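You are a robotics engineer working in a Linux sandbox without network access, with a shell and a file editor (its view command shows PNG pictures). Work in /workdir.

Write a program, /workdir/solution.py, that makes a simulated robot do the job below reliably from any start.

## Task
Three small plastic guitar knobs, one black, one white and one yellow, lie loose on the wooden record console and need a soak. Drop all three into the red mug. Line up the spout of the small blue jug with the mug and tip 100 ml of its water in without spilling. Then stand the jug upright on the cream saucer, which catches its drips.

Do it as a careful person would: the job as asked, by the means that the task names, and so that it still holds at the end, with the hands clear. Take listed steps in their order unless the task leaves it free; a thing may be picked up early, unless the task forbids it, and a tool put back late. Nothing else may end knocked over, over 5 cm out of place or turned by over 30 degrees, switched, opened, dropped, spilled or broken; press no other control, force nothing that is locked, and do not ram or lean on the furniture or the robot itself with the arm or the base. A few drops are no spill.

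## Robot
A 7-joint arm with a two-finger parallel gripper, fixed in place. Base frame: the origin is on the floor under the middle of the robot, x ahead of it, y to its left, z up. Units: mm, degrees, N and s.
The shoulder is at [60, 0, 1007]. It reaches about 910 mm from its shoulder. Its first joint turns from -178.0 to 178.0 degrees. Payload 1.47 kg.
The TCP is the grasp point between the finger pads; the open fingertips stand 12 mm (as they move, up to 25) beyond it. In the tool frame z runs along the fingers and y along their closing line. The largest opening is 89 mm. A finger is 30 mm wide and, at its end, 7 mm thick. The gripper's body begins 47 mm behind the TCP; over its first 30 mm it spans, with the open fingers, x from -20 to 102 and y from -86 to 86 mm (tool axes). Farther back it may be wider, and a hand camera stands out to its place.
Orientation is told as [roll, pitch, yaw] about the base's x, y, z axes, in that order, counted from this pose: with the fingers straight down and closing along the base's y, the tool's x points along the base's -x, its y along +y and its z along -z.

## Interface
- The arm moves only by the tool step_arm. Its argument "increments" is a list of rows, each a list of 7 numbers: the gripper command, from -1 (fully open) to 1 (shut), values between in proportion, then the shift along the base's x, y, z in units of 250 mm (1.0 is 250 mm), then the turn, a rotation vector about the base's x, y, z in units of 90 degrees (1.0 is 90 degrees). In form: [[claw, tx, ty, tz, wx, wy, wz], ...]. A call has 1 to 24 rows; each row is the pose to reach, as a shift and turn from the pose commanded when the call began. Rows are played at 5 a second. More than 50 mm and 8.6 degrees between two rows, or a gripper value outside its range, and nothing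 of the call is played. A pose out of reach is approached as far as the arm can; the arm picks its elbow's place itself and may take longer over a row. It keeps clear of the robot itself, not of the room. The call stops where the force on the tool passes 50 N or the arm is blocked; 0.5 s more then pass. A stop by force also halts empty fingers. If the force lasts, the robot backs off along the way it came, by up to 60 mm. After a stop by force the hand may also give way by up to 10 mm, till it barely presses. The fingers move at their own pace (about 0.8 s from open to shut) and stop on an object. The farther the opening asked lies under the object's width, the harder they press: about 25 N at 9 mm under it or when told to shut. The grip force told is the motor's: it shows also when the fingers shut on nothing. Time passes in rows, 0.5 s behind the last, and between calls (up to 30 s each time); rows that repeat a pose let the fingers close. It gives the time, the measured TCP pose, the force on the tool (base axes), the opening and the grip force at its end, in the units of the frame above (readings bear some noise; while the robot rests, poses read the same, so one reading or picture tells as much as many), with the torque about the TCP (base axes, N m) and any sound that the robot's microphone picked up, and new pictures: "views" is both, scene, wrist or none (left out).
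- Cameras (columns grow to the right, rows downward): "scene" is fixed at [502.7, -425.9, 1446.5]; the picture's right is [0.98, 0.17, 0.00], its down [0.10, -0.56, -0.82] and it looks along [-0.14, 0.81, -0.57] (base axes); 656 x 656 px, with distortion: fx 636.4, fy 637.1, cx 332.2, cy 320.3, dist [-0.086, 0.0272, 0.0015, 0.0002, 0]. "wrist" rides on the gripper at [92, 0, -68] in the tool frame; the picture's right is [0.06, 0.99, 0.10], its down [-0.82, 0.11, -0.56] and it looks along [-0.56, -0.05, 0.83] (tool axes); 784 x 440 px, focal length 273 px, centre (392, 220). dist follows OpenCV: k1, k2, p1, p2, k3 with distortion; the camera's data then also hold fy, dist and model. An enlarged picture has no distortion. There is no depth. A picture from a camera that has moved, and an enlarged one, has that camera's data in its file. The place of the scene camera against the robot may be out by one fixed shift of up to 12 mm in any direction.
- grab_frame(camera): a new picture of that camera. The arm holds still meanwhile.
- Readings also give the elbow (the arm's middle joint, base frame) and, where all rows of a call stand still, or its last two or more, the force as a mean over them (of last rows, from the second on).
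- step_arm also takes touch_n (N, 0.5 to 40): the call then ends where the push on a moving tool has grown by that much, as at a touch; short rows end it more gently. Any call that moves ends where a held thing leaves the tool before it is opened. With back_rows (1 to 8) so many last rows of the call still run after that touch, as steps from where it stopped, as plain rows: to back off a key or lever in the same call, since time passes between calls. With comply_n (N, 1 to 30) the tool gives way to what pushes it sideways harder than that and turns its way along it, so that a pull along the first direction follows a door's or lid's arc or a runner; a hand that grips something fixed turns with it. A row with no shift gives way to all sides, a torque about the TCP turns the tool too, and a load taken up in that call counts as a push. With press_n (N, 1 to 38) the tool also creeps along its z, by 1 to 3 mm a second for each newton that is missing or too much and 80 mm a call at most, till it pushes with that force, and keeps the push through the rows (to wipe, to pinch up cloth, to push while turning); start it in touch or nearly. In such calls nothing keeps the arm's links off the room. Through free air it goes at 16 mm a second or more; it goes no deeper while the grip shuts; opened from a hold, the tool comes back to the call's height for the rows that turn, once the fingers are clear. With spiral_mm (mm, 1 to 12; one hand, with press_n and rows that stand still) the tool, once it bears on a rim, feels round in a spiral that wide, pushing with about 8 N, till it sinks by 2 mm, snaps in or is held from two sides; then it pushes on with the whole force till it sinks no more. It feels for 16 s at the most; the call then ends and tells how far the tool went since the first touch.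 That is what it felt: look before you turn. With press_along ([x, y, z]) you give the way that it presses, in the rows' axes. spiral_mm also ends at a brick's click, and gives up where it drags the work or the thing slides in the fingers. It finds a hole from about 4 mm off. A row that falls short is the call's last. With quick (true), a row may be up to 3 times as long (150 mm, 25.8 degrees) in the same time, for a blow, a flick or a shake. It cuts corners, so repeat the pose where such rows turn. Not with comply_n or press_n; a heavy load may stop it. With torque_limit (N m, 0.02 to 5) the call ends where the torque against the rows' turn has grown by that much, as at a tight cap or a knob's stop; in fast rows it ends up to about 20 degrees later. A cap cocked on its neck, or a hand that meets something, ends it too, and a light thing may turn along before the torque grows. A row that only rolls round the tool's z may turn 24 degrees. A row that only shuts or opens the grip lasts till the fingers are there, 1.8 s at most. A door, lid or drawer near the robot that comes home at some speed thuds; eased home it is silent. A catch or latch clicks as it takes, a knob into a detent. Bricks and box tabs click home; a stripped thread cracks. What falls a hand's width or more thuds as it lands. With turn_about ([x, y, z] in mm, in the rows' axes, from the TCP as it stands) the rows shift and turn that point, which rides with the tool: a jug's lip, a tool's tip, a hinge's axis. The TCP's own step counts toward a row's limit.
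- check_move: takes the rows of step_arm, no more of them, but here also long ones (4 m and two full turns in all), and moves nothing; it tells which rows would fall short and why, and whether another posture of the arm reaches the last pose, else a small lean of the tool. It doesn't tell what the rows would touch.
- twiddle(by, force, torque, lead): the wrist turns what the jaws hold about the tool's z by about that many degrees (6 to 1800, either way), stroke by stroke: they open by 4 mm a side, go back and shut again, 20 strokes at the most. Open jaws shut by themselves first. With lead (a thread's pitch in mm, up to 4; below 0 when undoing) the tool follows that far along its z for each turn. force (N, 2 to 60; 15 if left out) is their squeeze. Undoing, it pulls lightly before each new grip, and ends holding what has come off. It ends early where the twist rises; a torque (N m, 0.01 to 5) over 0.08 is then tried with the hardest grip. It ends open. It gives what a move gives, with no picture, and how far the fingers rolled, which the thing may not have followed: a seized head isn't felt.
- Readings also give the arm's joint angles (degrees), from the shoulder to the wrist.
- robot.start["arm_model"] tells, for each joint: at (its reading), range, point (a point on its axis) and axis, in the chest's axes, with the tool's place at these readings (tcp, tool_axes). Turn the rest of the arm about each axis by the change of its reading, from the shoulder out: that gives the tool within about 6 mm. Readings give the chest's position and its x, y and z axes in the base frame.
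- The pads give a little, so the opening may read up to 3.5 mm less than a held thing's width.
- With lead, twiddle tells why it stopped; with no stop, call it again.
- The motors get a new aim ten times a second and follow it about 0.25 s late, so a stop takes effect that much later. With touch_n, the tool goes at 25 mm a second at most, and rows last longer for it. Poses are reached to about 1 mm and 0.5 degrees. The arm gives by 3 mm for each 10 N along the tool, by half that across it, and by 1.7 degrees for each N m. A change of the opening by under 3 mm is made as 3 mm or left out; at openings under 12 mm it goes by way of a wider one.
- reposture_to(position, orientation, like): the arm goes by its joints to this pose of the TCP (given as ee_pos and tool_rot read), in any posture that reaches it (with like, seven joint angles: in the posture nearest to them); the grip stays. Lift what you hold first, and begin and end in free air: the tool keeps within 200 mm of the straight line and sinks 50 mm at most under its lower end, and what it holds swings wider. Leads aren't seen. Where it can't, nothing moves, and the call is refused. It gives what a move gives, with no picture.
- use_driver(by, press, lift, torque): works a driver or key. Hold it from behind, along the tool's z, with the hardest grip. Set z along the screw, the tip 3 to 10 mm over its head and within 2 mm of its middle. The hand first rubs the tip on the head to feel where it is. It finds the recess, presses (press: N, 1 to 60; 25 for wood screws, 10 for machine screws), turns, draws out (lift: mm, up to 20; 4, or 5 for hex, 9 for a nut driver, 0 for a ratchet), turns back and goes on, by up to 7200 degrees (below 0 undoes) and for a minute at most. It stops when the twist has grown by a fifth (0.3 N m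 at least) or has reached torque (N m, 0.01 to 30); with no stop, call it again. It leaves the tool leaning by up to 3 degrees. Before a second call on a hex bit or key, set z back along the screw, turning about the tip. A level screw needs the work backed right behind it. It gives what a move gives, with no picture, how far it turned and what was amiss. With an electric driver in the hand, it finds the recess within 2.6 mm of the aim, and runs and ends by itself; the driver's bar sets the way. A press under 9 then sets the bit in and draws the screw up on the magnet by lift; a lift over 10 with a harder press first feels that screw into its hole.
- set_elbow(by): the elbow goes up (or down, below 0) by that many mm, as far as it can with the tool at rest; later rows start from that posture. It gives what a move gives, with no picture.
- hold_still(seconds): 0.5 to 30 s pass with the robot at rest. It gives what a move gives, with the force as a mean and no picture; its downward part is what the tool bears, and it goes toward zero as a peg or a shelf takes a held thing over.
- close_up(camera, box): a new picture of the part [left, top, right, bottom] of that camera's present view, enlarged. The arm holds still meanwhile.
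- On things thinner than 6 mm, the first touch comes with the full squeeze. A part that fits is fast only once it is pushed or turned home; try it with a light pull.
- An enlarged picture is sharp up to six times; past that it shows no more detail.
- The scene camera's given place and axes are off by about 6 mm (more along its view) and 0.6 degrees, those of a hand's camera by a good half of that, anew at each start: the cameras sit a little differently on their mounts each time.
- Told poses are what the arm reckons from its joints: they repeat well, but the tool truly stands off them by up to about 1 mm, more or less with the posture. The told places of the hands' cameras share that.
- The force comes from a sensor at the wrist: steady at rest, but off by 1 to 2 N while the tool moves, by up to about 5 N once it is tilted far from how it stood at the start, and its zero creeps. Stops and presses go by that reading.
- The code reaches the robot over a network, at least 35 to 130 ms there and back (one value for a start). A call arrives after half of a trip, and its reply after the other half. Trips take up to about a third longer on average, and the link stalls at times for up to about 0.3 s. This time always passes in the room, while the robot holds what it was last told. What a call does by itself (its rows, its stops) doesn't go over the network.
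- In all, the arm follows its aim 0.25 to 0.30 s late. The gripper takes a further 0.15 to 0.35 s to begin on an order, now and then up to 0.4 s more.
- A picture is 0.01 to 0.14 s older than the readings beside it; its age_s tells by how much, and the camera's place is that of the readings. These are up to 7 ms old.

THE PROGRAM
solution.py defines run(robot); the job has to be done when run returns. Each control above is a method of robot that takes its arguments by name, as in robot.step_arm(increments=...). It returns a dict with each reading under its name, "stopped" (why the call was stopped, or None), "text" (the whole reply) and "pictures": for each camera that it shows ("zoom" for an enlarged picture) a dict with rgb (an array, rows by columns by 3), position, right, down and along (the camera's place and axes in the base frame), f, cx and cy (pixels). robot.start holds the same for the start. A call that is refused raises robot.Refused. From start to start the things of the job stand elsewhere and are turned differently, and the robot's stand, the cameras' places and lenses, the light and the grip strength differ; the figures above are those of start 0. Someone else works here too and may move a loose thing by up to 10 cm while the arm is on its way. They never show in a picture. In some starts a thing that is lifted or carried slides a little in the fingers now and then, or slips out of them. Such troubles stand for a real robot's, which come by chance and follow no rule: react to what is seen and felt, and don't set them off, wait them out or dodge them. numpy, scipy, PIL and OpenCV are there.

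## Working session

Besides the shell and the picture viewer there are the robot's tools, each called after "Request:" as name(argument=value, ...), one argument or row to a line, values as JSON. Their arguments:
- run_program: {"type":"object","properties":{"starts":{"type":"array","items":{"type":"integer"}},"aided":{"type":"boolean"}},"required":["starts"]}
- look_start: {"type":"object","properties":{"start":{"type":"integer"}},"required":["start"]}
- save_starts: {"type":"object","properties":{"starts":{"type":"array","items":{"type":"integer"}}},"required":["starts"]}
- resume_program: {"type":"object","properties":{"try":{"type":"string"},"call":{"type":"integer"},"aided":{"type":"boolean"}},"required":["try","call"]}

Start 0 reads:
time_s: 0.0
ee_pos: [303.0, 102.1, 1178.0]
tool_rot: [0.0, 0.0, 0.0]
contact_force: [0.0, 0.0, 0.0]
ft_torque: [0.0, 0.0, 0.0]
width: 88.8
gripper_force: 0.0
joint angles: [61.0, -40.2, -20.3, 112.9, -13.4, 105.2, -138.4]
elbow: [2.0, -142.0, 1261.8]
chest position: [0.1, -0.0, 1007.0]
chest axes: [[1.0, -0.0003, 0.0], [0.0003, 1.0, 0.0], [0.0, 0.0, 1.0]]
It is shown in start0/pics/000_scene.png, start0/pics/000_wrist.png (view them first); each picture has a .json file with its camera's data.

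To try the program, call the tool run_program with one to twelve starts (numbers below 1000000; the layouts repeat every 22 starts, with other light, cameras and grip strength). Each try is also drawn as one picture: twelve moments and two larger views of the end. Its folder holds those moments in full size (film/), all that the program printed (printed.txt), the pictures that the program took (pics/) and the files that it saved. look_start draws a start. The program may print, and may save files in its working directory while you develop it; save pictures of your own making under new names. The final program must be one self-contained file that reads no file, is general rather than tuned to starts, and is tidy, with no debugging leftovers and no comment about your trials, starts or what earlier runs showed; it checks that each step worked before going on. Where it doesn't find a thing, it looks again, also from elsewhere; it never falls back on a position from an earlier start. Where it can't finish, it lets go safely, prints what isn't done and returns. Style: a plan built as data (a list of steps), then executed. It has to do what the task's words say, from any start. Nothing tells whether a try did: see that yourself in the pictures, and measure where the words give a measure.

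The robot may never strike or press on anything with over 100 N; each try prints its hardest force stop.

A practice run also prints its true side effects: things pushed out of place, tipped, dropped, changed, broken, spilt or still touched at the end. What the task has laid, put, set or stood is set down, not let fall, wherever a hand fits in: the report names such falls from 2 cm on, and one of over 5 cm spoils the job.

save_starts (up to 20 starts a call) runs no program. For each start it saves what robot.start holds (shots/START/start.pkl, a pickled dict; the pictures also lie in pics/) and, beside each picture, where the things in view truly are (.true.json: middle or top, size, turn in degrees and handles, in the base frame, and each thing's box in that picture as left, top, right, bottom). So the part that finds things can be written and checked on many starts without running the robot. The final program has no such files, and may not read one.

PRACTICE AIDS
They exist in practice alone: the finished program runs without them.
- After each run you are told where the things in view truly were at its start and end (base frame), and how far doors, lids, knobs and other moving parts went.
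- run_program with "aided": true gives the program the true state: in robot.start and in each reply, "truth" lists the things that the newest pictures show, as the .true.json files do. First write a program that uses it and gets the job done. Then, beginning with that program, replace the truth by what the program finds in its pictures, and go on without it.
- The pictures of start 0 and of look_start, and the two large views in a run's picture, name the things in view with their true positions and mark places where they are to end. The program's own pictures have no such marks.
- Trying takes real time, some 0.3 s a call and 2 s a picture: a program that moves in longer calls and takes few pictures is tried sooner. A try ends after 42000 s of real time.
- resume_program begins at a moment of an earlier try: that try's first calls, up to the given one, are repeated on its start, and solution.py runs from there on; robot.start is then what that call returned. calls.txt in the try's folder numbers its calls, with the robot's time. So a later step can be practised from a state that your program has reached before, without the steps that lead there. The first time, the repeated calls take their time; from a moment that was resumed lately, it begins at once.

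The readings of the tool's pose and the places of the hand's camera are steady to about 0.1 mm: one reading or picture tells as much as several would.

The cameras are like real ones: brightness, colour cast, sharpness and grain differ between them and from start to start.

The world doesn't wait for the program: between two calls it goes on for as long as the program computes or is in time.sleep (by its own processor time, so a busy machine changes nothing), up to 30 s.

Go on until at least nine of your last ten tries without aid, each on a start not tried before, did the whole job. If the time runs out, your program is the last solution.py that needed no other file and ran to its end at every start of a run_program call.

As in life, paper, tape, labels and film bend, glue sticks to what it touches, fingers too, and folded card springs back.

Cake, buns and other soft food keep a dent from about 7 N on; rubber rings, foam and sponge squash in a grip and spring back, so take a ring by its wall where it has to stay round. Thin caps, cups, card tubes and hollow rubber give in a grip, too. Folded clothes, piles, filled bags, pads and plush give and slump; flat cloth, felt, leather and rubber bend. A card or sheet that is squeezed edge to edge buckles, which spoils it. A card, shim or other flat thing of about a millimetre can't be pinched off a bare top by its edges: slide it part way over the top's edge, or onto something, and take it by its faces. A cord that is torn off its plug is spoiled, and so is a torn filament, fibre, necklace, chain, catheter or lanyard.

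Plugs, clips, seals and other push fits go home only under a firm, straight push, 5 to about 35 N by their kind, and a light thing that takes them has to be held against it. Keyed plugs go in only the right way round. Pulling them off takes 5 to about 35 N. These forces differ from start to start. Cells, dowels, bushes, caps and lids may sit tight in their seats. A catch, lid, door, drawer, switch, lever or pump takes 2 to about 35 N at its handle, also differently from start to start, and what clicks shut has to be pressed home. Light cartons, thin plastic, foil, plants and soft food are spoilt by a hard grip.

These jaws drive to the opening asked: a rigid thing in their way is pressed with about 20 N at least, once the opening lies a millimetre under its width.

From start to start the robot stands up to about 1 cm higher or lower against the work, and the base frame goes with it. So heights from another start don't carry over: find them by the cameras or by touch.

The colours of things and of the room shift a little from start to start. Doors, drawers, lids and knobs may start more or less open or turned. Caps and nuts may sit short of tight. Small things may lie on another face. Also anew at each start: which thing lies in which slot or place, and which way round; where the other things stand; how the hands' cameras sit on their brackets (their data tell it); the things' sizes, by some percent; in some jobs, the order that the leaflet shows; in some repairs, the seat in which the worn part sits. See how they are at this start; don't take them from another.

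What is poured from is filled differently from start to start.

```bash
cd /workdir; ls -laR . | head -50; cat start0/pics/*.json; nproc; python3 -c "import cv2, scipy, numpy; print(cv2.__version__, scipy.__version__, numpy.__version__)"
```

```text
.:
total 16
drwxr-xr-x  4 agent agent 4096 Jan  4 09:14 .
drwxr-xr-x 22 root  root  4096 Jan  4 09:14 ..
drwxr-xr-x  2 agent agent 4096 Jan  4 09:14 pics
drwxr-xr-x  3 agent agent 4096 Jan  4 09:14 start0

./pics:
total 8
drwxr-xr-x 2 agent agent 4096 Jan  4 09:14 .
drwxr-xr-x 4 agent agent 4096 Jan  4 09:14 ..

./start0:
total 12
drwxr-xr-x 3 agent agent 4096 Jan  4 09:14 .
drwxr-xr-x 4 agent agent 4096 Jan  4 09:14 ..
drwxr-xr-x 2 agent agent 4096 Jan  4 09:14 pics

./start0/pics:
total 1132
drwxr-xr-x 2 agent agent   4096 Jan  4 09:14 .
drwxr-xr-x 3 agent agent   4096 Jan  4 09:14 ..
-rw-r--r-- 1 agent agent    272 Jan  1  1970 000_scene.json
-rw-r--r-- 1 agent agent 615862 Jan  1  1970 000_scene.png
-rw-r--r-- 1 agent agent    197 Jan  1  1970 000_wrist.json
-rw-r--r-- 1 agent agent 523002 Jan  1  1970 000_wrist.png
{"position": [502.7, -425.9, 1446.5], "right": [0.9848, 0.1735, 0.0], "down": [0.0983, -0.5579, -0.8241], "along": [-0.143, 0.8116, -0.5665], "f": 636.4, "cx": 332.2, "cy": 320.3, "fy": 637.1, "dist": [-0.086, 0.0272, 0.0015, 0.0002, 0], "model": "radial", "age_s": 0.047}{"position": [209.9, 101.5, 1245.3], "right": [-0.0601, 0.9934, -0.0974], "down": [0.8249, 0.1044, 0.5556], "along": [0.5622, -0.047, -0.8257], "f": 272.8, "cx": 392.0, "cy": 220.0, "age_s": 0.039}2
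4.12.0 1.16.1 2.3.5
```

View /workdir/start0/pics/000_scene.png

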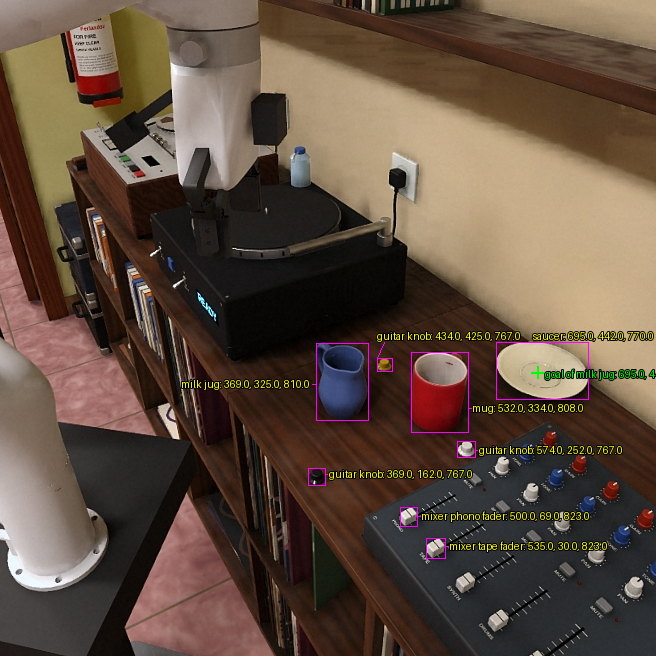

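View /workdir/start0/pics/000_wrist.png

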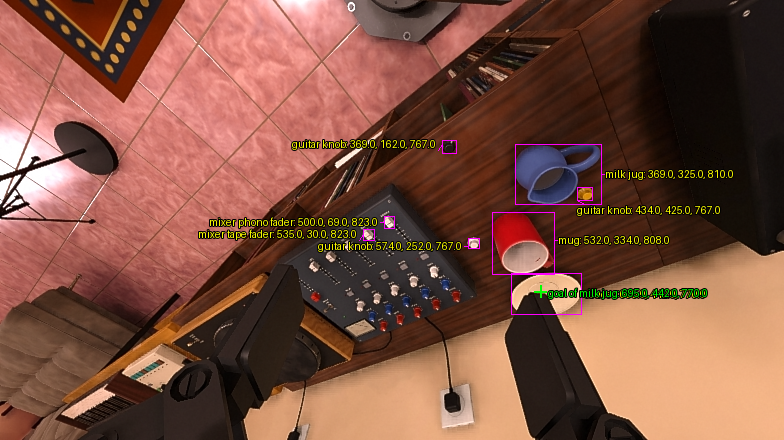

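Request:
save_starts(
  starts=[0,1,2,3,4,5,6,7,8,9,10,11,12,13,14,15,16,17,18,19],
)

```text
shots/0: start.pkl, pics/000_scene.true.json, pics/000_wrist.true.json
shots/1: start.pkl, pics/000_scene.true.json, pics/000_wrist.true.json
shots/2: start.pkl, pics/000_scene.true.json, pics/000_wrist.true.json
shots/3: start.pkl, pics/000_scene.true.json, pics/000_wrist.true.json
shots/4: start.pkl, pics/000_scene.true.json, pics/000_wrist.true.json
shots/5: start.pkl, pics/000_scene.true.json, pics/000_wrist.true.json
shots/6: start.pkl, pics/000_scene.true.json, pics/000_wrist.true.json
shots/7: start.pkl, pics/000_scene.true.json, pics/000_wrist.true.json
shots/8: start.pkl, pics/000_scene.true.json, pics/000_wrist.true.json
shots/9: start.pkl, pics/000_scene.true.json, pics/000_wrist.true.json
shots/10: start.pkl, pics/000_scene.true.json, pics/000_wrist.true.json
shots/11: start.pkl, pics/000_scene.true.json, pics/000_wrist.true.json
shots/12: start.pkl, pics/000_scene.true.json, pics/000_wrist.true.json
shots/13: start.pkl, pics/000_scene.true.json, pics/000_wrist.true.json
shots/14: start.pkl, pics/000_scene.true.json, pics/000_wrist.true.json
shots/15: start.pkl, pics/000_scene.true.json, pics/000_wrist.true.json
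shots/16: start.pkl, pics/000_scene.true.json, pics/000_wrist.true.json
shots/17: start.pkl, pics/000_scene.true.json, pics/000_wrist.true.json
shots/18: start.pkl, pics/000_scene.true.json, pics/000_wrist.true.json
shots/19: start.pkl, pics/000_scene.true.json, pics/000_wrist.true.json
```

```bash
cd /workdir; ls -R shots | head -30; cat shots/0/pics/*.true.json
```

```text
shots:
0
1
10
11
12
13
14
15
16
17
18
19
2
3
4
5
6
7
8
9

shots/0:
pics
start.pkl

shots/0/pics:
000_scene.json
000_scene.png
000_scene.true.json
{"time_s": 0.0, "things": [{"name": "guitar knob", "centre": [369.0, 162.0, 767.0], "size": [24.0, 24.0, 13.0], "yaw": -94.0, "tilt": 0, "foot_top_z": [760.0, 773.0], "box": [308, 468, 325, 485]}, {"name": "mug", "centre": [532.0, 334.0, 808.0], "size": [116.0, 78.0, 95.0], "yaw": 68.0, "tilt": 0, "foot_top_z": [760.0, 855.0], "handles": [[552.0, 383.0, 816.0]], "box": [411, 352, 468, 432]}, {"name": "guitar knob", "centre": [574.0, 252.0, 767.0], "size": [24.0, 24.0, 13.0], "yaw": 101.0, "tilt": 0, "foot_top_z": [760.0, 773.0], "box": [457, 441, 475, 457]}, {"name": "guitar knob", "centre": [434.0, 425.0, 767.0], "size": [24.0, 24.0, 13.0], "yaw": 29.0, "tilt": 0, "foot_top_z": [760.0, 773.0], "box": [377, 358, 392, 371]}, {"name": "milk jug", "centre": [369.0, 325.0, 810.0], "size": [115.0, 75.0, 100.0], "yaw": 132.0, "tilt": 0, "foot_top_z": [760.0, 860.0], "handles": [[334.0, 365.0, 824.0]], "box": [316, 343, 368, 420]}, {"name": "saucer", "centre": [695.0, 442.0, 770.0], "size": [150.0, 148.0, 20.0], "yaw": 135.0, "tilt": 0, "foot_top_z": [760.0, 780.0], "box": [496, 342, 588, 399]}, {"name": "mixer phono fader", "centre": [500.0, 69.0, 823.0], "handles": [[500.0, 69.0, 825.0]], "moves": "slides", "axis": [0.75, 0.66, 0.0], "now": 0.0, "shut_open": [0.0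, 70.0], "box": [400, 507, 417, 526]}, {"name": "mixer tape fader", "centre": [535.0, 30.0, 823.0], "handles": [[535.0, 30.0, 825.0]], "moves": "slides", "axis": [0.75, 0.66, 0.0], "now": 0.0, "shut_open": [0.0, 70.0], "box": [426, 538, 445, 558]}]}{"time_s": 0.0, "things": [{"name": "guitar knob", "centre": [369.0, 162.0, 767.0], "size": [24.0, 24.0, 13.0], "yaw": -94.0, "tilt": 0, "foot_top_z": [760.0, 773.0], "box": [442, 140, 456, 153]}, {"name": "mug", "centre": [532.0, 334.0, 808.0], "size": [116.0, 78.0, 95.0], "yaw": 68.0, "tilt": 0, "foot_top_z": [760.0, 855.0], "handles": [[552.0, 383.0, 816.0]], "box": [492, 212, 554, 274]}, {"name": "guitar knob", "centre": [574.0, 252.0, 767.0], "size": [24.0, 24.0, 13.0], "yaw": 101.0, "tilt": 0, "foot_top_z": [760.0, 773.0], "box": [468, 238, 479, 248]}, {"name": "guitar knob", "centre": [434.0, 425.0, 767.0], "size": [24.0, 24.0, 13.0], "yaw": 29.0, "tilt": 0, "foot_top_z": [760.0, 773.0], "box": [577, 187, 592, 200]}, {"name": "milk jug", "centre": [369.0, 325.0, 810.0], "size": [115.0, 75.0, 100.0], "yaw": 132.0, "tilt": 0, "foot_top_z": [760.0, 860.0], "handles": [[334.0, 365.0, 824.0]], "box": [515, 144, 601, 204]}, {"name": "saucer", "centre": [695.0, 442.0, 770.0], "size": [150.0, 148.0, 20.0], "yaw": 135.0, "tilt": 0, "foot_top_z": [760.0, 780.0], "box": [511, 273, 581, 314]}, {"name": "mixer phono fader", "centre": [500.0, 69.0, 823.0], "handles": [[500.0, 69.0, 825.0]], "moves": "slides", "axis": [0.75, 0.66, 0.0], "now": 0.0, "shut_open": [0.0, 70.0], "box": [384, 216, 394, 228]}, {"name": "mixer tape fader", "centre": [535.0, 30.0, 823.0], "handles": [[535.0, 30.0, 825.0]], "moves": "slides", "axis": [0.75, 0.66, 0.0], "now": 0.0, "shut_open": [0.0, 70.0], "box": [363, 229, 374, 240]}]}
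```

Request:
save_starts(
  starts=[20,21,22,23,24,25,26,27,28,29,30,31,32,33,34,35,36,37,38,39],
)

```text
shots/20: start.pkl, pics/000_scene.true.json, pics/000_wrist.true.json
shots/21: start.pkl, pics/000_scene.true.json, pics/000_wrist.true.json
shots/22: start.pkl, pics/000_scene.true.json, pics/000_wrist.true.json
shots/23: start.pkl, pics/000_scene.true.json, pics/000_wrist.true.json
shots/24: start.pkl, pics/000_scene.true.json, pics/000_wrist.true.json
shots/25: start.pkl, pics/000_scene.true.json, pics/000_wrist.true.json
shots/26: start.pkl, pics/000_scene.true.json, pics/000_wrist.true.json
shots/27: start.pkl, pics/000_scene.true.json, pics/000_wrist.true.json
shots/28: start.pkl, pics/000_scene.true.json, pics/000_wrist.true.json
shots/29: start.pkl, pics/000_scene.true.json, pics/000_wrist.true.json
shots/30: start.pkl, pics/000_scene.true.json, pics/000_wrist.true.json
shots/31: start.pkl, pics/000_scene.true.json, pics/000_wrist.true.json
shots/32: start.pkl, pics/000_scene.true.json, pics/000_wrist.true.json
shots/33: start.pkl, pics/000_scene.true.json, pics/000_wrist.true.json
shots/34: start.pkl, pics/000_scene.true.json, pics/000_wrist.true.json
shots/35: start.pkl, pics/000_scene.true.json, pics/000_wrist.true.json
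shots/36: start.pkl, pics/000_scene.true.json, pics/000_wrist.true.json
shots/37: start.pkl, pics/000_scene.true.json, pics/000_wrist.true.json
shots/38: start.pkl, pics/000_scene.true.json, pics/000_wrist.true.json
shots/39: start.pkl, pics/000_scene.true.json, pics/000_wrist.true.json
```

```bash
cd /workdir; cat > dev_common.py <<'E'
import pickle, json, numpy as np, glob, os
def load(s):
    st=pickle.load(open(f'/workdir/shots/{s}/start.pkl','rb'))
    th={}
    things=[]
    for c in ('scene','wrist'):
        for t in json.load(open(f'/workdir/shots/{s}/pics/000_{c}.true.json'))['things']:
            k=(t['name'],tuple(t['centre']))
            if k not in th:
                th[k]=dict(t); things.append(th[k])
            th[k]['box_'+c]=t['box']
    return st,things
E
python3 -c "
from dev_common import *
st,th=load(0)
for k,v in st.items():
    if k=='pictures':
        for c,p in v.items(): print(c,{a:(b.shape if a=='rgb' else b) for a,b in p.items()})
    else: print(k,repr(v))
for s in range(40):
    st,th=load(s)
    print('==',s,st['ee_pos'],st['tool_rot'],st['pictures']['scene']['position'],st['pictures']['scene']['f'],st['pictures']['scene']['rgb'].shape, st['pictures']['wrist']['f'],st.get('chest position'))
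    for t in th:
        print('   ',t['name'],t['centre'],t.get('size'),t.get('yaw'),t.get('tilt'),t.get('foot_top_z'),t.get('handles'),'S' if 'box_scene' in t else '-','W' if 'box_wrist' in t else '-') if 'fader' not in t['name'] and s<24 else 0
"
```

```text
stopped None
text 'time_s: 0.0\nee_pos: [303.0, 102.1, 1178.0]\ntool_rot: [0.0, 0.0, 0.0]\ncontact_force: [0.0, 0.0, 0.0]\nft_torque: [0.0, 0.0, 0.0]\nwidth: 88.8\ngripper_force: 0.0\njoint angles: [61.0, -40.2, -20.3, 112.9, -13.4, 105.2, -138.4]\nelbow: [2.0, -142.0, 1261.8]\nchest position: [0.1, -0.0, 1007.0]\nchest axes: [[1.0, -0.0003, 0.0], [0.0003, 1.0, 0.0], [0.0, 0.0, 1.0]]'
time_s 0.0
ee_pos [303.0, 102.1, 1178.0]
tool_rot [0.0, 0.0, 0.0]
contact_force [0.0, 0.0, 0.0]
ft_torque [0.0, 0.0, 0.0]
width 88.8
gripper_force 0.0
joint angles [61.0, -40.2, -20.3, 112.9, -13.4, 105.2, -138.4]
elbow [2.0, -142.0, 1261.8]
chest position [0.1, -0.0, 1007.0]
chest axes [[1.0, -0.0003, 0.0], [0.0003, 1.0, 0.0], [0.0, 0.0, 1.0]]
scene {'position': array([ 502.7, -425.9, 1446.5]), 'right': array([0.9848, 0.1735, 0.    ]), 'down': array([ 0.0983, -0.5579, -0.8241]), 'along': array([-0.143 ,  0.8116, -0.5665]), 'f': 636.4, 'cx': 332.2, 'cy': 320.3, 'fy': 637.1, 'dist': array([-0.086 ,  0.0272,  0.0015,  0.0002,  0.    ]), 'model': 'radial', 'age_s': 0.047, 'rgb': (656, 656, 3)}
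wrist {'position': array([ 209.9,  101.5, 1245.3]), 'right': array([-0.0601,  0.9934, -0.0974]), 'down': array([0.8249, 0.1044, 0.5556]), 'along': array([ 0.5622, -0.047 , -0.8257]), 'f': 272.8, 'cx': 392.0, 'cy': 220.0, 'age_s': 0.039, 'rgb': (440, 784, 3)}
arm_model {'at': [60.99, -40.25, -20.27, 112.88, -13.42, 105.19, -138.38], 'range': [[-175.0, 175.0], [-116.0, 118.0], [-175.0, 175.0], [-3.0, 181.0], [-175.0, 175.0], [-95.0, 178.0], [-175.0, 175.0]], 'point': [[60.0, 0.0, 0.0], [60.0, 0.0, 0.0], [-31.8, -165.5, 223.6], [2.3, -141.5, 255.5], [246.5, 51.7, 417.8], [246.5, 51.7, 417.8], [303.2, 102.2, 320.8]], 'axis': [[0.0, 0.0, 1.0], [-0.8745, 0.485, 0.0], [-0.3134, -0.565, 0.7633], [-0.692, 0.6863, 0.2239], [0.721, 0.6417, 0.2616], [-0.6648, 0.747, -0.0002], [-0.0003, -0.0005, -1.0]], 'slides': [False, False, False, False, False, False, False], 'tcp': [303.2, 102.2, 171.0], 'tool_axes': [[-1.0, -0.0008, 0.0003], [-0.0008, 1.0, -0.0005], [-0.0003, -0.0005, -1.0]]}
== 0 [303.0, 102.1, 1178.0] [0.0, 0.0, 0.0] [ 502.7 -425.9 1446.5] 636.4 (656, 656, 3) 272.8 [0.1, -0.0, 1007.0]
    guitar knob [369.0, 162.0, 767.0] [24.0, 24.0, 13.0] -94.0 0 [760.0, 773.0] None S W
    mug [532.0, 334.0, 808.0] [116.0, 78.0, 95.0] 68.0 0 [760.0, 855.0] [[552.0, 383.0, 816.0]] S W
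    guitar knob [574.0, 252.0, 767.0] [24.0, 24.0, 13.0] 101.0 0 [760.0, 773.0] None S W
    guitar knob [434.0, 425.0, 767.0] [24.0, 24.0, 13.0] 29.0 0 [760.0, 773.0] None S W
    milk jug [369.0, 325.0, 810.0] [115.0, 75.0, 100.0] 132.0 0 [760.0, 860.0] [[334.0, 365.0, 824.0]] S W
    saucer [695.0, 442.0, 770.0] [150.0, 148.0, 20.0] 135.0 0 [760.0, 780.0] None S WTraceback (most recent call last):
  File "<string>", line 9, in <module>
    st,th=load(s)
          ~~~~^^^
  File "/workdir/dev_common.py", line 11, in load
    th[k]['box_'+c]=t['box']
                    ~^^^^^^^
KeyError: 'box'
```

```bash
cd /workdir; sed -i "s/th\[k\]\['box_'+c\]=t\['box'\]/if 'box' in t: th[k]['box_'+c]=t['box']/" dev_common.py
python3 -c "
from dev_common import *
for s in range(40):
    st,th=load(s)
    print('==',s,st['ee_pos'],st['tool_rot'],st['pictures']['scene']['position'],st['pictures']['scene']['f'],st['pictures']['scene']['rgb'].shape[0], st['pictures']['wrist']['f'],st.get('chest position')[2])
    for t in sorted(th,key=lambda t:t['name']):
        I=lambda v: None if v is None else np.array(v).astype(int).ravel().tolist()
        print('   ',t['name'][-4:],I(t['centre']),I(t.get('size')),t.get('yaw'),t.get('tilt'),I(t.get('handles')) or '','S' if 'box_scene' in t else '-','W' if 'box_wrist' in t else '-') if 'fader' not in t['name'] and s<24 else 0
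" | sed 's/, /,/g'
```

```text
== 0 [303.0,102.1,1178.0] [0.0,0.0,0.0] [ 502.7 -425.9 1446.5] 636.4 656 272.8 1007.0
    knob [369,162,767] [24,24,13] -94.0 0  S W
    knob [574,252,767] [24,24,13] 101.0 0  S W
    knob [434,425,767] [24,24,13] 29.0 0  S W
     jug [369,325,810] [115,75,100] 132.0 0 [334,365,824] S W
    mug [532,334,808] [116,78,95] 68.0 0 [552,383,816] S W
    ucer [695,442,770] [150,148,20] 135.0 0  S W
== 1 [110.7,354.9,1145.8] [0.0,0.0,0.0] [ 474.2 -106.  1652.6] 689.0 656 279.9 1006.7
    knob [309,286,764] [23,23,13] -175.0 0  S W
    knob [384,142,764] [23,23,13] -171.0 0  S W
    knob [415,368,764] [23,23,13] 1.0 0  S W
     jug [409,267,807] [115,75,100] -122.0 0 [381,221,821] S W
    mug [316,504,805] [116,78,95] 37.0 0 [359,536,813] S W
    sher [94,668,863] [390,370,212] -42.0 0  S W
    lips [224,565,920] None None None  S -
    tter [79,681,900] None None None  S W
    tton [-83,574,830] None None None [-85,572,830] S -
     arm [262,608,927] None None None [217,558,935] S W
    itch [-40,518,823] None None None [-42,515,821] S -
    ucer [548,529,767] [150,148,20] -66.0 0  S W
== 2 [162.5,-328.7,1143.1] [0.1,0.1,0.0] [ 588.1  460.6 1712.8] 816.7 656 271.3 1007.1
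    knob [269,-502,767] [25,25,14] 176.0 0  S W
    knob [314,-237,767] [25,25,14] -32.0 0  S W
    knob [259,-334,767] [25,25,14] 81.0 0  S W
     jug [178,-466,809] [115,75,100] -158.0 0 [128,-486,823] S W
    tton [114,-595,818] None None None [114,-595,821] S W
    knob [138,-630,824] None None None [138,-630,827] S W
    mug [432,-474,807] [116,78,95] -131.0 0 [397,-514,815] S W
    lips [503,-318,922] None None None  S W
     arm [540,-361,929] None None None [496,-311,937] S W
    ucer [502,-594,769] [150,148,20] 133.0 0  S W
== 3 [429.6,5.5,1085.1] [0.0,-0.2,0.1] [-119.6  587.4 1475.1] 698.5 656 244.7 1006.9
    knob [434,312,759] [26,26,14] -163.0 0  S W
    knob [506,314,759] [26,26,14] -162.0 0  S W
    knob [327,392,759] [26,26,14] 120.0 0  S -
     jug [319,281,802] [115,75,100] -65.0 0 [342,232,816] S W
    tton [595,135,811] None None None [595,135,813] S W
    knob [632,157,817] None None None [632,157,820] S W
    tton [660,54,811] None None None [660,54,813] S W
    tton [628,94,811] None None None [628,94,813] S W
    knob [664,116,817] None None None [664,116,820] S W
    mug [569,519,800] [116,78,95] -130.0 0 [535,478,808] S W
    ucer [668,356,762] [150,148,20] -134.0 0  S W
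== 4 [234.8,398.6,1194.7] [0.0,0.0,0.0] [ 740.4 -124.4 1616.3] 636.4 656 252.8 1006.9
    case [453,677,1349] [10,142,125] -52.0 0  S -
    case [437,695,1349] [10,142,125] -52.0 0  S -
    case [429,703,1349] [10,142,125] -52.0 0  S -
    case [408,732,1349] [10,142,125] -52.0 0  S -
    case [395,752,1349] [10,142,125] -52.0 0  S -
    case [384,758,1349] [10,142,125] -52.0 0  S -
    knob [319,252,774] [23,23,15] -132.0 0  S W
    knob [529,252,774] [23,23,15] -51.0 0  S W
    knob [282,328,774] [23,23,15] 88.0 0  S W
     jug [407,143,817] [115,75,100] -114.0 0 [385,94,831] S W
    mug [441,383,814] [116,78,95] 103.0 0 [429,435,822] S W
    lips [309,521,929] None None None  S -
    tter [186,659,909] None None None  S W
     arm [353,556,936] None None None [301,514,945] S W
    itch [41,519,833] None None None [38,516,831] S -
    ucer [627,398,777] [150,148,20] -6.0 0  S W
== 5 [166.4,-354.2,1202.5] [0.0,0.0,0.1] [ -420.2 -1094.1  1571.2] 833.2 656 228.4 1007.0
    knob [398,-237,777] [24,24,15] 175.0 0  S W
    knob [367,-278,777] [24,24,15] 22.0 0  S W
    knob [546,-474,777] [24,24,15] -32.0 0  S W
     jug [237,-448,819] [115,75,100] -117.0 0 [213,-495,833] S W
    mug [473,-342,817] [116,78,95] 84.0 0 [478,-289,825] S W
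    ucer [548,-644,779] [150,148,20] -23.0 0  S W
== 6 [345.8,307.2,1200.5] [0.0,0.0,0.0] [ 479.4 -330.6 1561.5] 689.3 656 235.3 1007.0
    knob [530,143,776] [24,24,13] 36.0 0  S W
    knob [487,375,776] [24,24,13] 49.0 0  S W
    knob [451,228,776] [24,24,13] 142.0 0  S W
     jug [381,159,820] [115,75,100] 26.0 0 [429,182,833] S W
    mug [370,332,817] [116,78,95] 90.0 0 [370,385,825] S W
    lips [314,462,932] None None None  S -
    tter [192,601,912] None None None  S W
     arm [359,497,939] None None None [306,456,948] S W
    ucer [615,335,780] [150,148,20] -149.0 0  S W
== 7 [-1.6,462.6,1138.6] [0.0,0.0,0.0] [ 678.5  -75.5 1477.7] 620.9 656 247.6 1006.9
    knob [206,336,768] [27,27,15] -68.0 0  S W
    knob [246,323,768] [27,27,15] 27.0 0  S W
    knob [153,404,768] [27,27,15] 158.0 0  S W
     jug [382,277,810] [115,75,100] -83.0 0 [388,224,824] S W
    mug [299,522,808] [116,78,95] -119.0 0 [272,475,816] S W
    sher [86,701,866] [390,370,212] -42.0 0  S W
    lips [216,599,923] None None None  S W
    itch [-152,643,826] None None None [-155,640,824] S W
    tter [71,714,903] None None None  S W
    tton [-91,606,833] None None None [-93,604,833] S W
     arm [254,641,930] None None None [210,591,938] S W
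    itch [-47,550,826] None None None [-50,547,824] S W
    ucer [508,445,770] [150,148,20] 148.0 0  S W
== 8 [312.3,-71.1,1177.7] [0.0,0.0,-0.1] [-257.1 -485.2 1577.7] 654.2 656 226.7 1006.9
    knob [233,-596,770] [24,24,14] -54.0 0  S W
    knob [353,-240,770] [24,24,14] 59.0 0  S W
    knob [158,-426,770] [24,24,14] -1.0 0  S W
     jug [182,-522,813] [115,75,100] 155.0 0 [133,-500,827] S W
    mug [385,-386,811] [116,78,95] -19.0 0 [436,-403,819] S W
    lips [515,-339,926] None None None  S -
    tton [563,-35,836] None None None [561,-33,836] S W
    itch [502,-71,829] None None None [499,-68,828] S W
    ucer [442,-627,773] [150,148,20] 31.0 0  S W
== 9 [300.6,111.0,1173.0] [0.0,0.0,0.1] [  -6.   770.9 1494.7] 736.6 656 258.0 1007.0
    knob [256,246,768] [23,23,13] 62.0 0  S W
    knob [402,497,768] [23,23,13] -151.0 0  S W
    knob [200,376,768] [23,23,13] 15.0 0  S W
     jug [381,184,812] [115,75,100] -75.0 0 [395,133,825] S W
    tton [538,202,820] None None None [538,202,823] S W
    mug [284,449,809] [116,78,95] -55.0 0 [315,405,817] S W
    ucer [469,327,772] [150,148,20] 19.0 0  S W
== 10 [378.2,-267.2,1156.3] [0.0,-0.1,0.0] [-265.3 -375.  1607.3] 687.3 656 274.9 1007.0
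    knob [351,-503,771] [25,25,13] -95.0 0  S W
    knob [110,-631,771] [25,25,13] 102.0 0  S -
    knob [215,-483,771] [25,25,13] 152.0 0  S -
     jug [82,-523,814] [115,75,100] 174.0 0 [29,-518,828] S -
    mug [272,-610,812] [116,78,95] 45.0 0 [310,-572,820] S W
    lips [412,-578,927] None None None  S W
    tter [596,-554,907] None None None  S W
    tton [631,-362,837] None None None [631,-360,837] S W
     arm [416,-635,934] None None None [411,-568,942] S W
    itch [561,-355,830] None None None [560,-351,828] S W
    ucer [215,-778,774] [150,148,20] -78.0 0  S W
== 11 [390.7,18.5,1129.6] [0.0,0.0,0.0] [ 812.  -210.1 1504.7] 670.4 656 277.5 1007.0
    knob [145,386,772] [26,26,15] 21.0 0  S -
    knob [473,271,772] [26,26,15] -173.0 0  S W
    knob [191,291,772] [26,26,15] -125.0 0  S -
     jug [383,222,815] [115,75,100] 68.0 0 [403,272,828] S W
    tton [628,91,823] None None None [628,91,826] S W
    tton [514,196,823] None None None [514,196,826] S W
    knob [546,224,830] None None None [546,224,833] S W
    tton [590,126,823] None None None [590,126,826] S W
    tton [552,161,823] None None None [552,161,826] S W
    mug [451,610,812] [116,78,95] 95.0 0 [446,663,820] S W
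    ucer [545,462,775] [150,148,20] -40.0 0  S W
== 12 [67.2,368.1,1185.6] [0.0,0.0,0.0] [ 485.4 -265.2 1554.1] 606.2 656 278.0 1007.1
    knob [285,407,769] [24,24,15] 120.0 0  S W
    knob [470,319,769] [24,24,15] -24.0 0  S W
    knob [203,257,769] [24,24,15] -161.0 0  S W
     jug [326,225,812] [115,75,100] 60.0 0 [353,271,825] S W
    mug [348,521,809] [116,78,95] -70.0 0 [366,470,817] S W
    sher [85,621,868] [390,370,212] -40.0 0  S W
    lips [218,522,924] None None None  S -
    tter [70,634,904] None None None  S W
    tton [-90,522,834] None None None [-92,520,834] S -
     arm [254,566,931] None None None [211,515,940] S W
    itch [-45,468,828] None None None [-47,464,826] S W
    ucer [570,517,772] [150,148,20] -30.0 0  S W
== 13 [371.6,-22.8,1086.6] [0.1,-0.1,0.0] [ 338.4  890.  1896.4] 841.5 656 277.9 1007.2
    knob [425,390,763] [26,26,14] 164.0 0  S W
    knob [372,405,763] [26,26,14] -139.0 0  S W
    knob [341,338,763] [26,26,14] -140.0 0  S W
     jug [373,211,806] [115,75,100] 138.0 0 [334,247,820] S W
    tton [502,15,814] None None None [502,15,817] S W
    knob [544,11,821] None None None [544,11,824] S W
    tton [506,-89,814] None None None [506,-89,817] S W
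    tton [504,-37,814] None None None [504,-37,817] S W
    knob [546,-41,821] None None None [546,-41,824] S W
    mug [632,381,804] [116,78,95] 97.0 0 [626,434,812] S W
    ucer [625,208,766] [150,148,20] -40.0 0  S W
== 14 [390.4,216.5,1170.1] [0.1,0.1,0.1] [ 777.3  143.3 1644.9] 634.8 656 277.7 1007.0
    knob [335,354,773] [24,24,13] 97.0 0  S W
    knob [326,559,773] [24,24,13] 108.0 0  S W
    knob [230,380,773] [24,24,13] 20.0 0  S -
     jug [403,267,816] [115,75,100] -23.0 0 [452,245,830] S W
    tton [569,233,825] None None None [569,233,827] S W
    knob [600,262,831] None None None [600,262,834] S W
    knob [629,295,831] None None None [629,295,834] S W
    tton [648,165,825] None None None [648,165,827] S W
    tton [608,199,825] None None None [608,199,827] S W
    knob [640,227,831] None None None [640,227,834] S W
    knob [668,261,831] None None None [668,261,834] S W
    mug [424,591,814] [116,78,95] -34.0 0 [469,561,822] S W
    ucer [596,488,776] [150,148,20] -133.0 0  S W
== 15 [358.5,-5.0,1137.7] [-0.1,-0.1,0.1] [ 660.9 -447.  1415.3] 688.9 656 266.0 1007.0
    knob [382,156,777] [25,25,15] 104.0 0  S W
    knob [276,289,777] [25,25,15] 36.0 0  S W
    knob [403,278,777] [25,25,15] 138.0 0  S W
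     jug [565,232,820] [115,75,100] 130.0 0 [531,273,833] S W
    tton [622,123,828] None None None [622,123,831] S W
    tton [655,83,828] None None None [655,83,831] S W
    mug [446,406,817] [116,78,95] 99.0 0 [438,459,825] S W
    ucer [642,456,780] [150,148,20] 159.0 0  S W
== 16 [199.6,417.5,1150.1] [0.0,0.0,0.1] [ 428.1  692.6 1649.2] 631.1 656 276.1 1007.0
    knob [548,283,765] [27,27,14] 127.0 0  S W
    knob [518,399,765] [27,27,14] 110.0 0  S W
    knob [355,243,765] [27,27,14] -69.0 0  S W
     jug [530,107,808] [115,75,100] -168.0 0 [477,96,822] S W
    mug [638,342,806] [116,78,95] 172.0 0 [585,349,814] S W
    lips [534,473,921] None None None  S -
    tton [332,705,831] None None None [329,705,831] - W
    itch [320,635,824] None None None [316,635,822] S W
    ucer [715,177,768] [150,148,20] 164.0 0  S W
== 17 [297.9,240.2,1182.6] [0.0,0.0,0.1] [ 723.6 -337.  1377.5] 634.0 656 242.8 1007.0
    knob [490,276,760] [26,26,14] -49.0 0  S W
    knob [454,471,760] [26,26,14] -146.0 0  S W
    knob [199,342,760] [26,26,14] -99.0 0  S W
     jug [390,336,804] [115,75,100] -19.0 0 [441,319,817] S W
    tton [535,171,812] None None None [535,171,815] S W
    mug [341,440,801] [116,78,95] -123.0 0 [312,395,809] S W
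    lips [256,559,916] None None None  S W
     arm [299,596,923] None None None [248,552,932] S W
    ucer [636,440,764] [150,148,20] 140.0 0  S W
== 18 [428.6,-216.8,1144.1] [0.0,0.0,-0.1] [ 326.9 -580.1 1579. ] 726.1 656 267.3 1006.9
    knob [381,105,758] [23,23,14] -93.0 0  S W
    knob [466,92,758] [23,23,14] 82.0 0  S W
    knob [437,135,758] [23,23,14] -109.0 0  S W
     jug [470,-132,800] [115,75,100] -172.0 0 [418,-140,814] S W
    tton [547,-255,809] None None None [547,-255,811] S W
    knob [589,-259,815] None None None [589,-259,818] S W
    knob [633,-258,815] None None None [633,-258,818] S W
    tton [549,-359,809] None None None [549,-359,811] S W
    tton [548,-307,809] None None None [548,-307,811] S W
    knob [590,-311,815] None None None [590,-311,818] S W
    mug [673,92,798] [116,78,95] 13.0 0 [725,104,806] S W
    ucer [730,-30,760] [150,148,20] 102.0 0  S W
== 19 [260.4,-254.7,1174.7] [0.0,0.0,0.0] [-422.4 -523.2 1460.7] 598.0 656 228.4 1006.9
    knob [206,-238,766] [27,27,13] -5.0 0  S W
    knob [324,-165,766] [27,27,13] 89.0 0  S W
    knob [302,-432,766] [27,27,13] -21.0 0  S W
     jug [183,-393,810] [115,75,100] -131.0 0 [148,-433,823] S W
    mug [387,-379,807] [116,78,95] -10.0 0 [440,-389,815] S W
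    lips [496,-267,922] None None None  S W
     arm [535,-309,929] None None None [490,-259,938] S W
    ucer [414,-625,770] [150,148,20] 99.0 0  S W
== 20 [381.3,89.0,1100.6] [0.0,0.0,0.1] [ 305.6 -525.4 1423.9] 636.4 656 244.5 1007.0
    knob [358,132,768] [27,27,13] -18.0 0  S W
    knob [391,235,768] [27,27,13] -115.0 0  S W
    knob [361,354,768] [27,27,13] -93.0 0  S W
     jug [558,166,811] [115,75,100] -23.0 0 [607,145,825] S W
    tton [625,51,819] None None None [625,51,822] S W
    knob [661,73,826] None None None [661,73,829] S W
    knob [695,101,826] None None None [695,101,829] S W
    tton [658,10,819] None None None [658,10,822] S W
    knob [694,33,826] None None None [694,33,829] S W
    mug [595,413,809] [116,78,95] -159.0 0 [545,394,817] S W
    lips [361,448,924] None None None  S W
     arm [405,484,930] None None None [354,442,939] S W
    ucer [801,250,771] [150,148,20] -122.0 0  S W
== 21 [122.3,493.0,1135.6] [0.0,0.0,0.0] [-421.9  554.  1402.6] 676.6 656 252.6 1007.0
    knob [251,275,766] [27,27,13] -127.0 0  S W
    knob [196,347,766] [27,27,13] 173.0 0  S W
    knob [354,422,766] [27,27,13] 56.0 0  S W
     jug [328,217,809] [115,75,100] 128.0 0 [295,259,823] S W
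    mug [316,501,807] [116,78,95] -131.0 0 [281,460,815] S W
    sher [112,700,865] [390,370,212] -46.0 0  S W
    lips [233,588,922] None None None  S -
    tter [98,715,902] None None None  S W
     arm [274,627,928] None None None [226,581,937] S W
    itch [-34,561,825] None None None [-37,559,823] S W
    ucer [582,553,769] [150,148,20] -170.0 0  S W
== 22 [400.6,184.8,1136.1] [0.0,0.0,0.0] [-336.8  593.  1857.5] 841.5 656 229.5 1006.9
    knob [369,162,767] [24,24,13] -94.0 0  S W
    knob [574,252,767] [24,24,13] 101.0 0  S W
    knob [434,425,767] [24,24,13] 29.0 0  S W
     jug [369,325,810] [115,75,100] 132.0 0 [333,365,824] S W
    tton [579,146,819] None None None [579,146,821] S W
    knob [614,170,825] None None None [614,170,828] S W
    knob [647,199,825] None None None [647,199,828] S W
    tton [648,68,819] None None None [648,68,821] S W
    tton [614,107,819] None None None [614,107,821] S W
    knob [648,131,825] None None None [648,131,828] S W
    knob [681,160,825] None None None [681,160,828] S W
    mug [532,334,808] [116,78,95] 68.0 0 [552,383,816] S W
    ucer [695,442,770] [150,148,20] 135.0 0  S W
== 23 [470.0,253.4,1164.2] [0.0,0.0,0.0] [-193.5  508.8 1577.1] 668.6 656 225.5 1007.0
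    case [726,397,1340] [10,142,125] -42.0 0  S -
    case [736,390,1340] [10,142,125] -42.0 0  S -
    case [743,380,1340] [10,142,125] -42.0 0  S -
    case [753,373,1340] [10,142,125] -42.0 0  S -
    case [765,369,1340] [10,142,125] -42.0 0  S -
    case [774,361,1340] [10,142,125] -42.0 0  S -
    knob [309,286,764] [23,23,13] -175.0 0  S W
    knob [384,142,764] [23,23,13] -171.0 0  S W
    knob [415,368,764] [23,23,13] 1.0 0  S W
     jug [409,267,807] [115,75,100] -122.0 0 [381,221,821] S W
    tton [546,213,816] None None None [546,213,818] S W
    knob [578,241,822] None None None [578,241,825] S W
    knob [607,274,822] None None None [607,274,825] S W
    mug [317,504,805] [116,78,95] 37.0 0 [359,536,813] S W
    ucer [548,529,767] [150,148,20] -66.0 0  S W
== 24 [321.5,-205.9,1138.2] [0.0,0.0,0.0] [-311.1 -859.1 1392.7] 696.1 656 252.2 1007.0
== 25 [455.9,82.2,1173.6] [0.0,0.1,-0.1] [  48.7  739.5 1520.3] 533.8 656 280.8 1007.0
== 26 [304.9,413.2,1168.1] [0.0,-0.1,-0.1] [ 325.7 -545.4 1821.7] 816.7 656 239.9 1006.9
== 27 [373.0,-118.3,1124.7] [0.0,0.0,0.0] [-144.4 -669.7 1586.1] 607.0 656 263.1 1006.9
== 28 [262.8,421.6,1101.0] [0.0,0.0,0.0] [ 735.1 -178.5 1559.7] 622.6 656 241.0 1007.0
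== 29 [87.4,454.2,1166.3] [0.1,0.0,0.0] [ 878.2  163.5 1460.5] 688.0 656 257.8 1007.1
== 30 [-89.8,-427.5,1195.0] [0.0,0.0,0.0] [-361.8 -865.3 1392.6] 674.3 656 261.1 1006.8
== 31 [370.9,258.7,1093.8] [0.0,0.0,0.1] [ 828.3 -140.8 1369.1] 730.7 656 254.5 1007.0
== 32 [-144.7,-362.5,1155.8] [0.0,0.0,0.0] [ 474.9 -141.7 1608.2] 655.2 656 275.7 1007.2
== 33 [48.7,437.3,1177.2] [0.1,0.0,0.1] [ 343.6 -736.  2120.5] 833.2 656 230.0 1006.8
== 34 [358.9,162.9,1135.4] [0.0,0.0,0.0] [ 761.3 -210.7 1477.9] 567.6 656 246.1 1007.1
== 35 [115.2,376.8,1089.7] [0.0,0.0,0.0] [ 610.8 -291.9 1527.9] 642.8 656 239.0 1007.0
== 36 [170.8,334.5,1101.0] [0.0,0.0,0.0] [ 521.8 -105.9 1625.7] 620.5 656 244.9 1007.0
== 37 [188.0,342.6,1125.3] [-0.1,-0.1,0.1] [ 536.3 -375.  1521.1] 674.0 656 264.1 1007.0
== 38 [390.7,-23.0,1142.3] [0.0,0.0,-0.1] [-176.   489.3 1411. ] 797.7 656 227.7 1007.1
== 39 [221.1,314.9,1126.7] [-0.1,0.1,0.0] [ 436.6 -233.3 1608.5] 619.9 656 245.5 1007.1
```

```bash
cd /workdir; mkdir -p v; python3 -c "
from dev_common import *
import cv2
for n,rng in enumerate([range(1,7),range(7,13),range(13,19),range(19,25)]):
    ims=[]
    for s in rng:
        st,th=load(s)
        im=st['pictures']['scene']['rgb'][:,:,::-1].copy()
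        cv2.putText(im,str(s),(5,25),0,0.9,(0,255,0),2)
        ims.append(im)
    cv2.imwrite(f'v/m{n}.jpg',np.vstack([np.hstack(ims[:3]),np.hstack(ims[3:])]))
"
```

```text
(no output)
```

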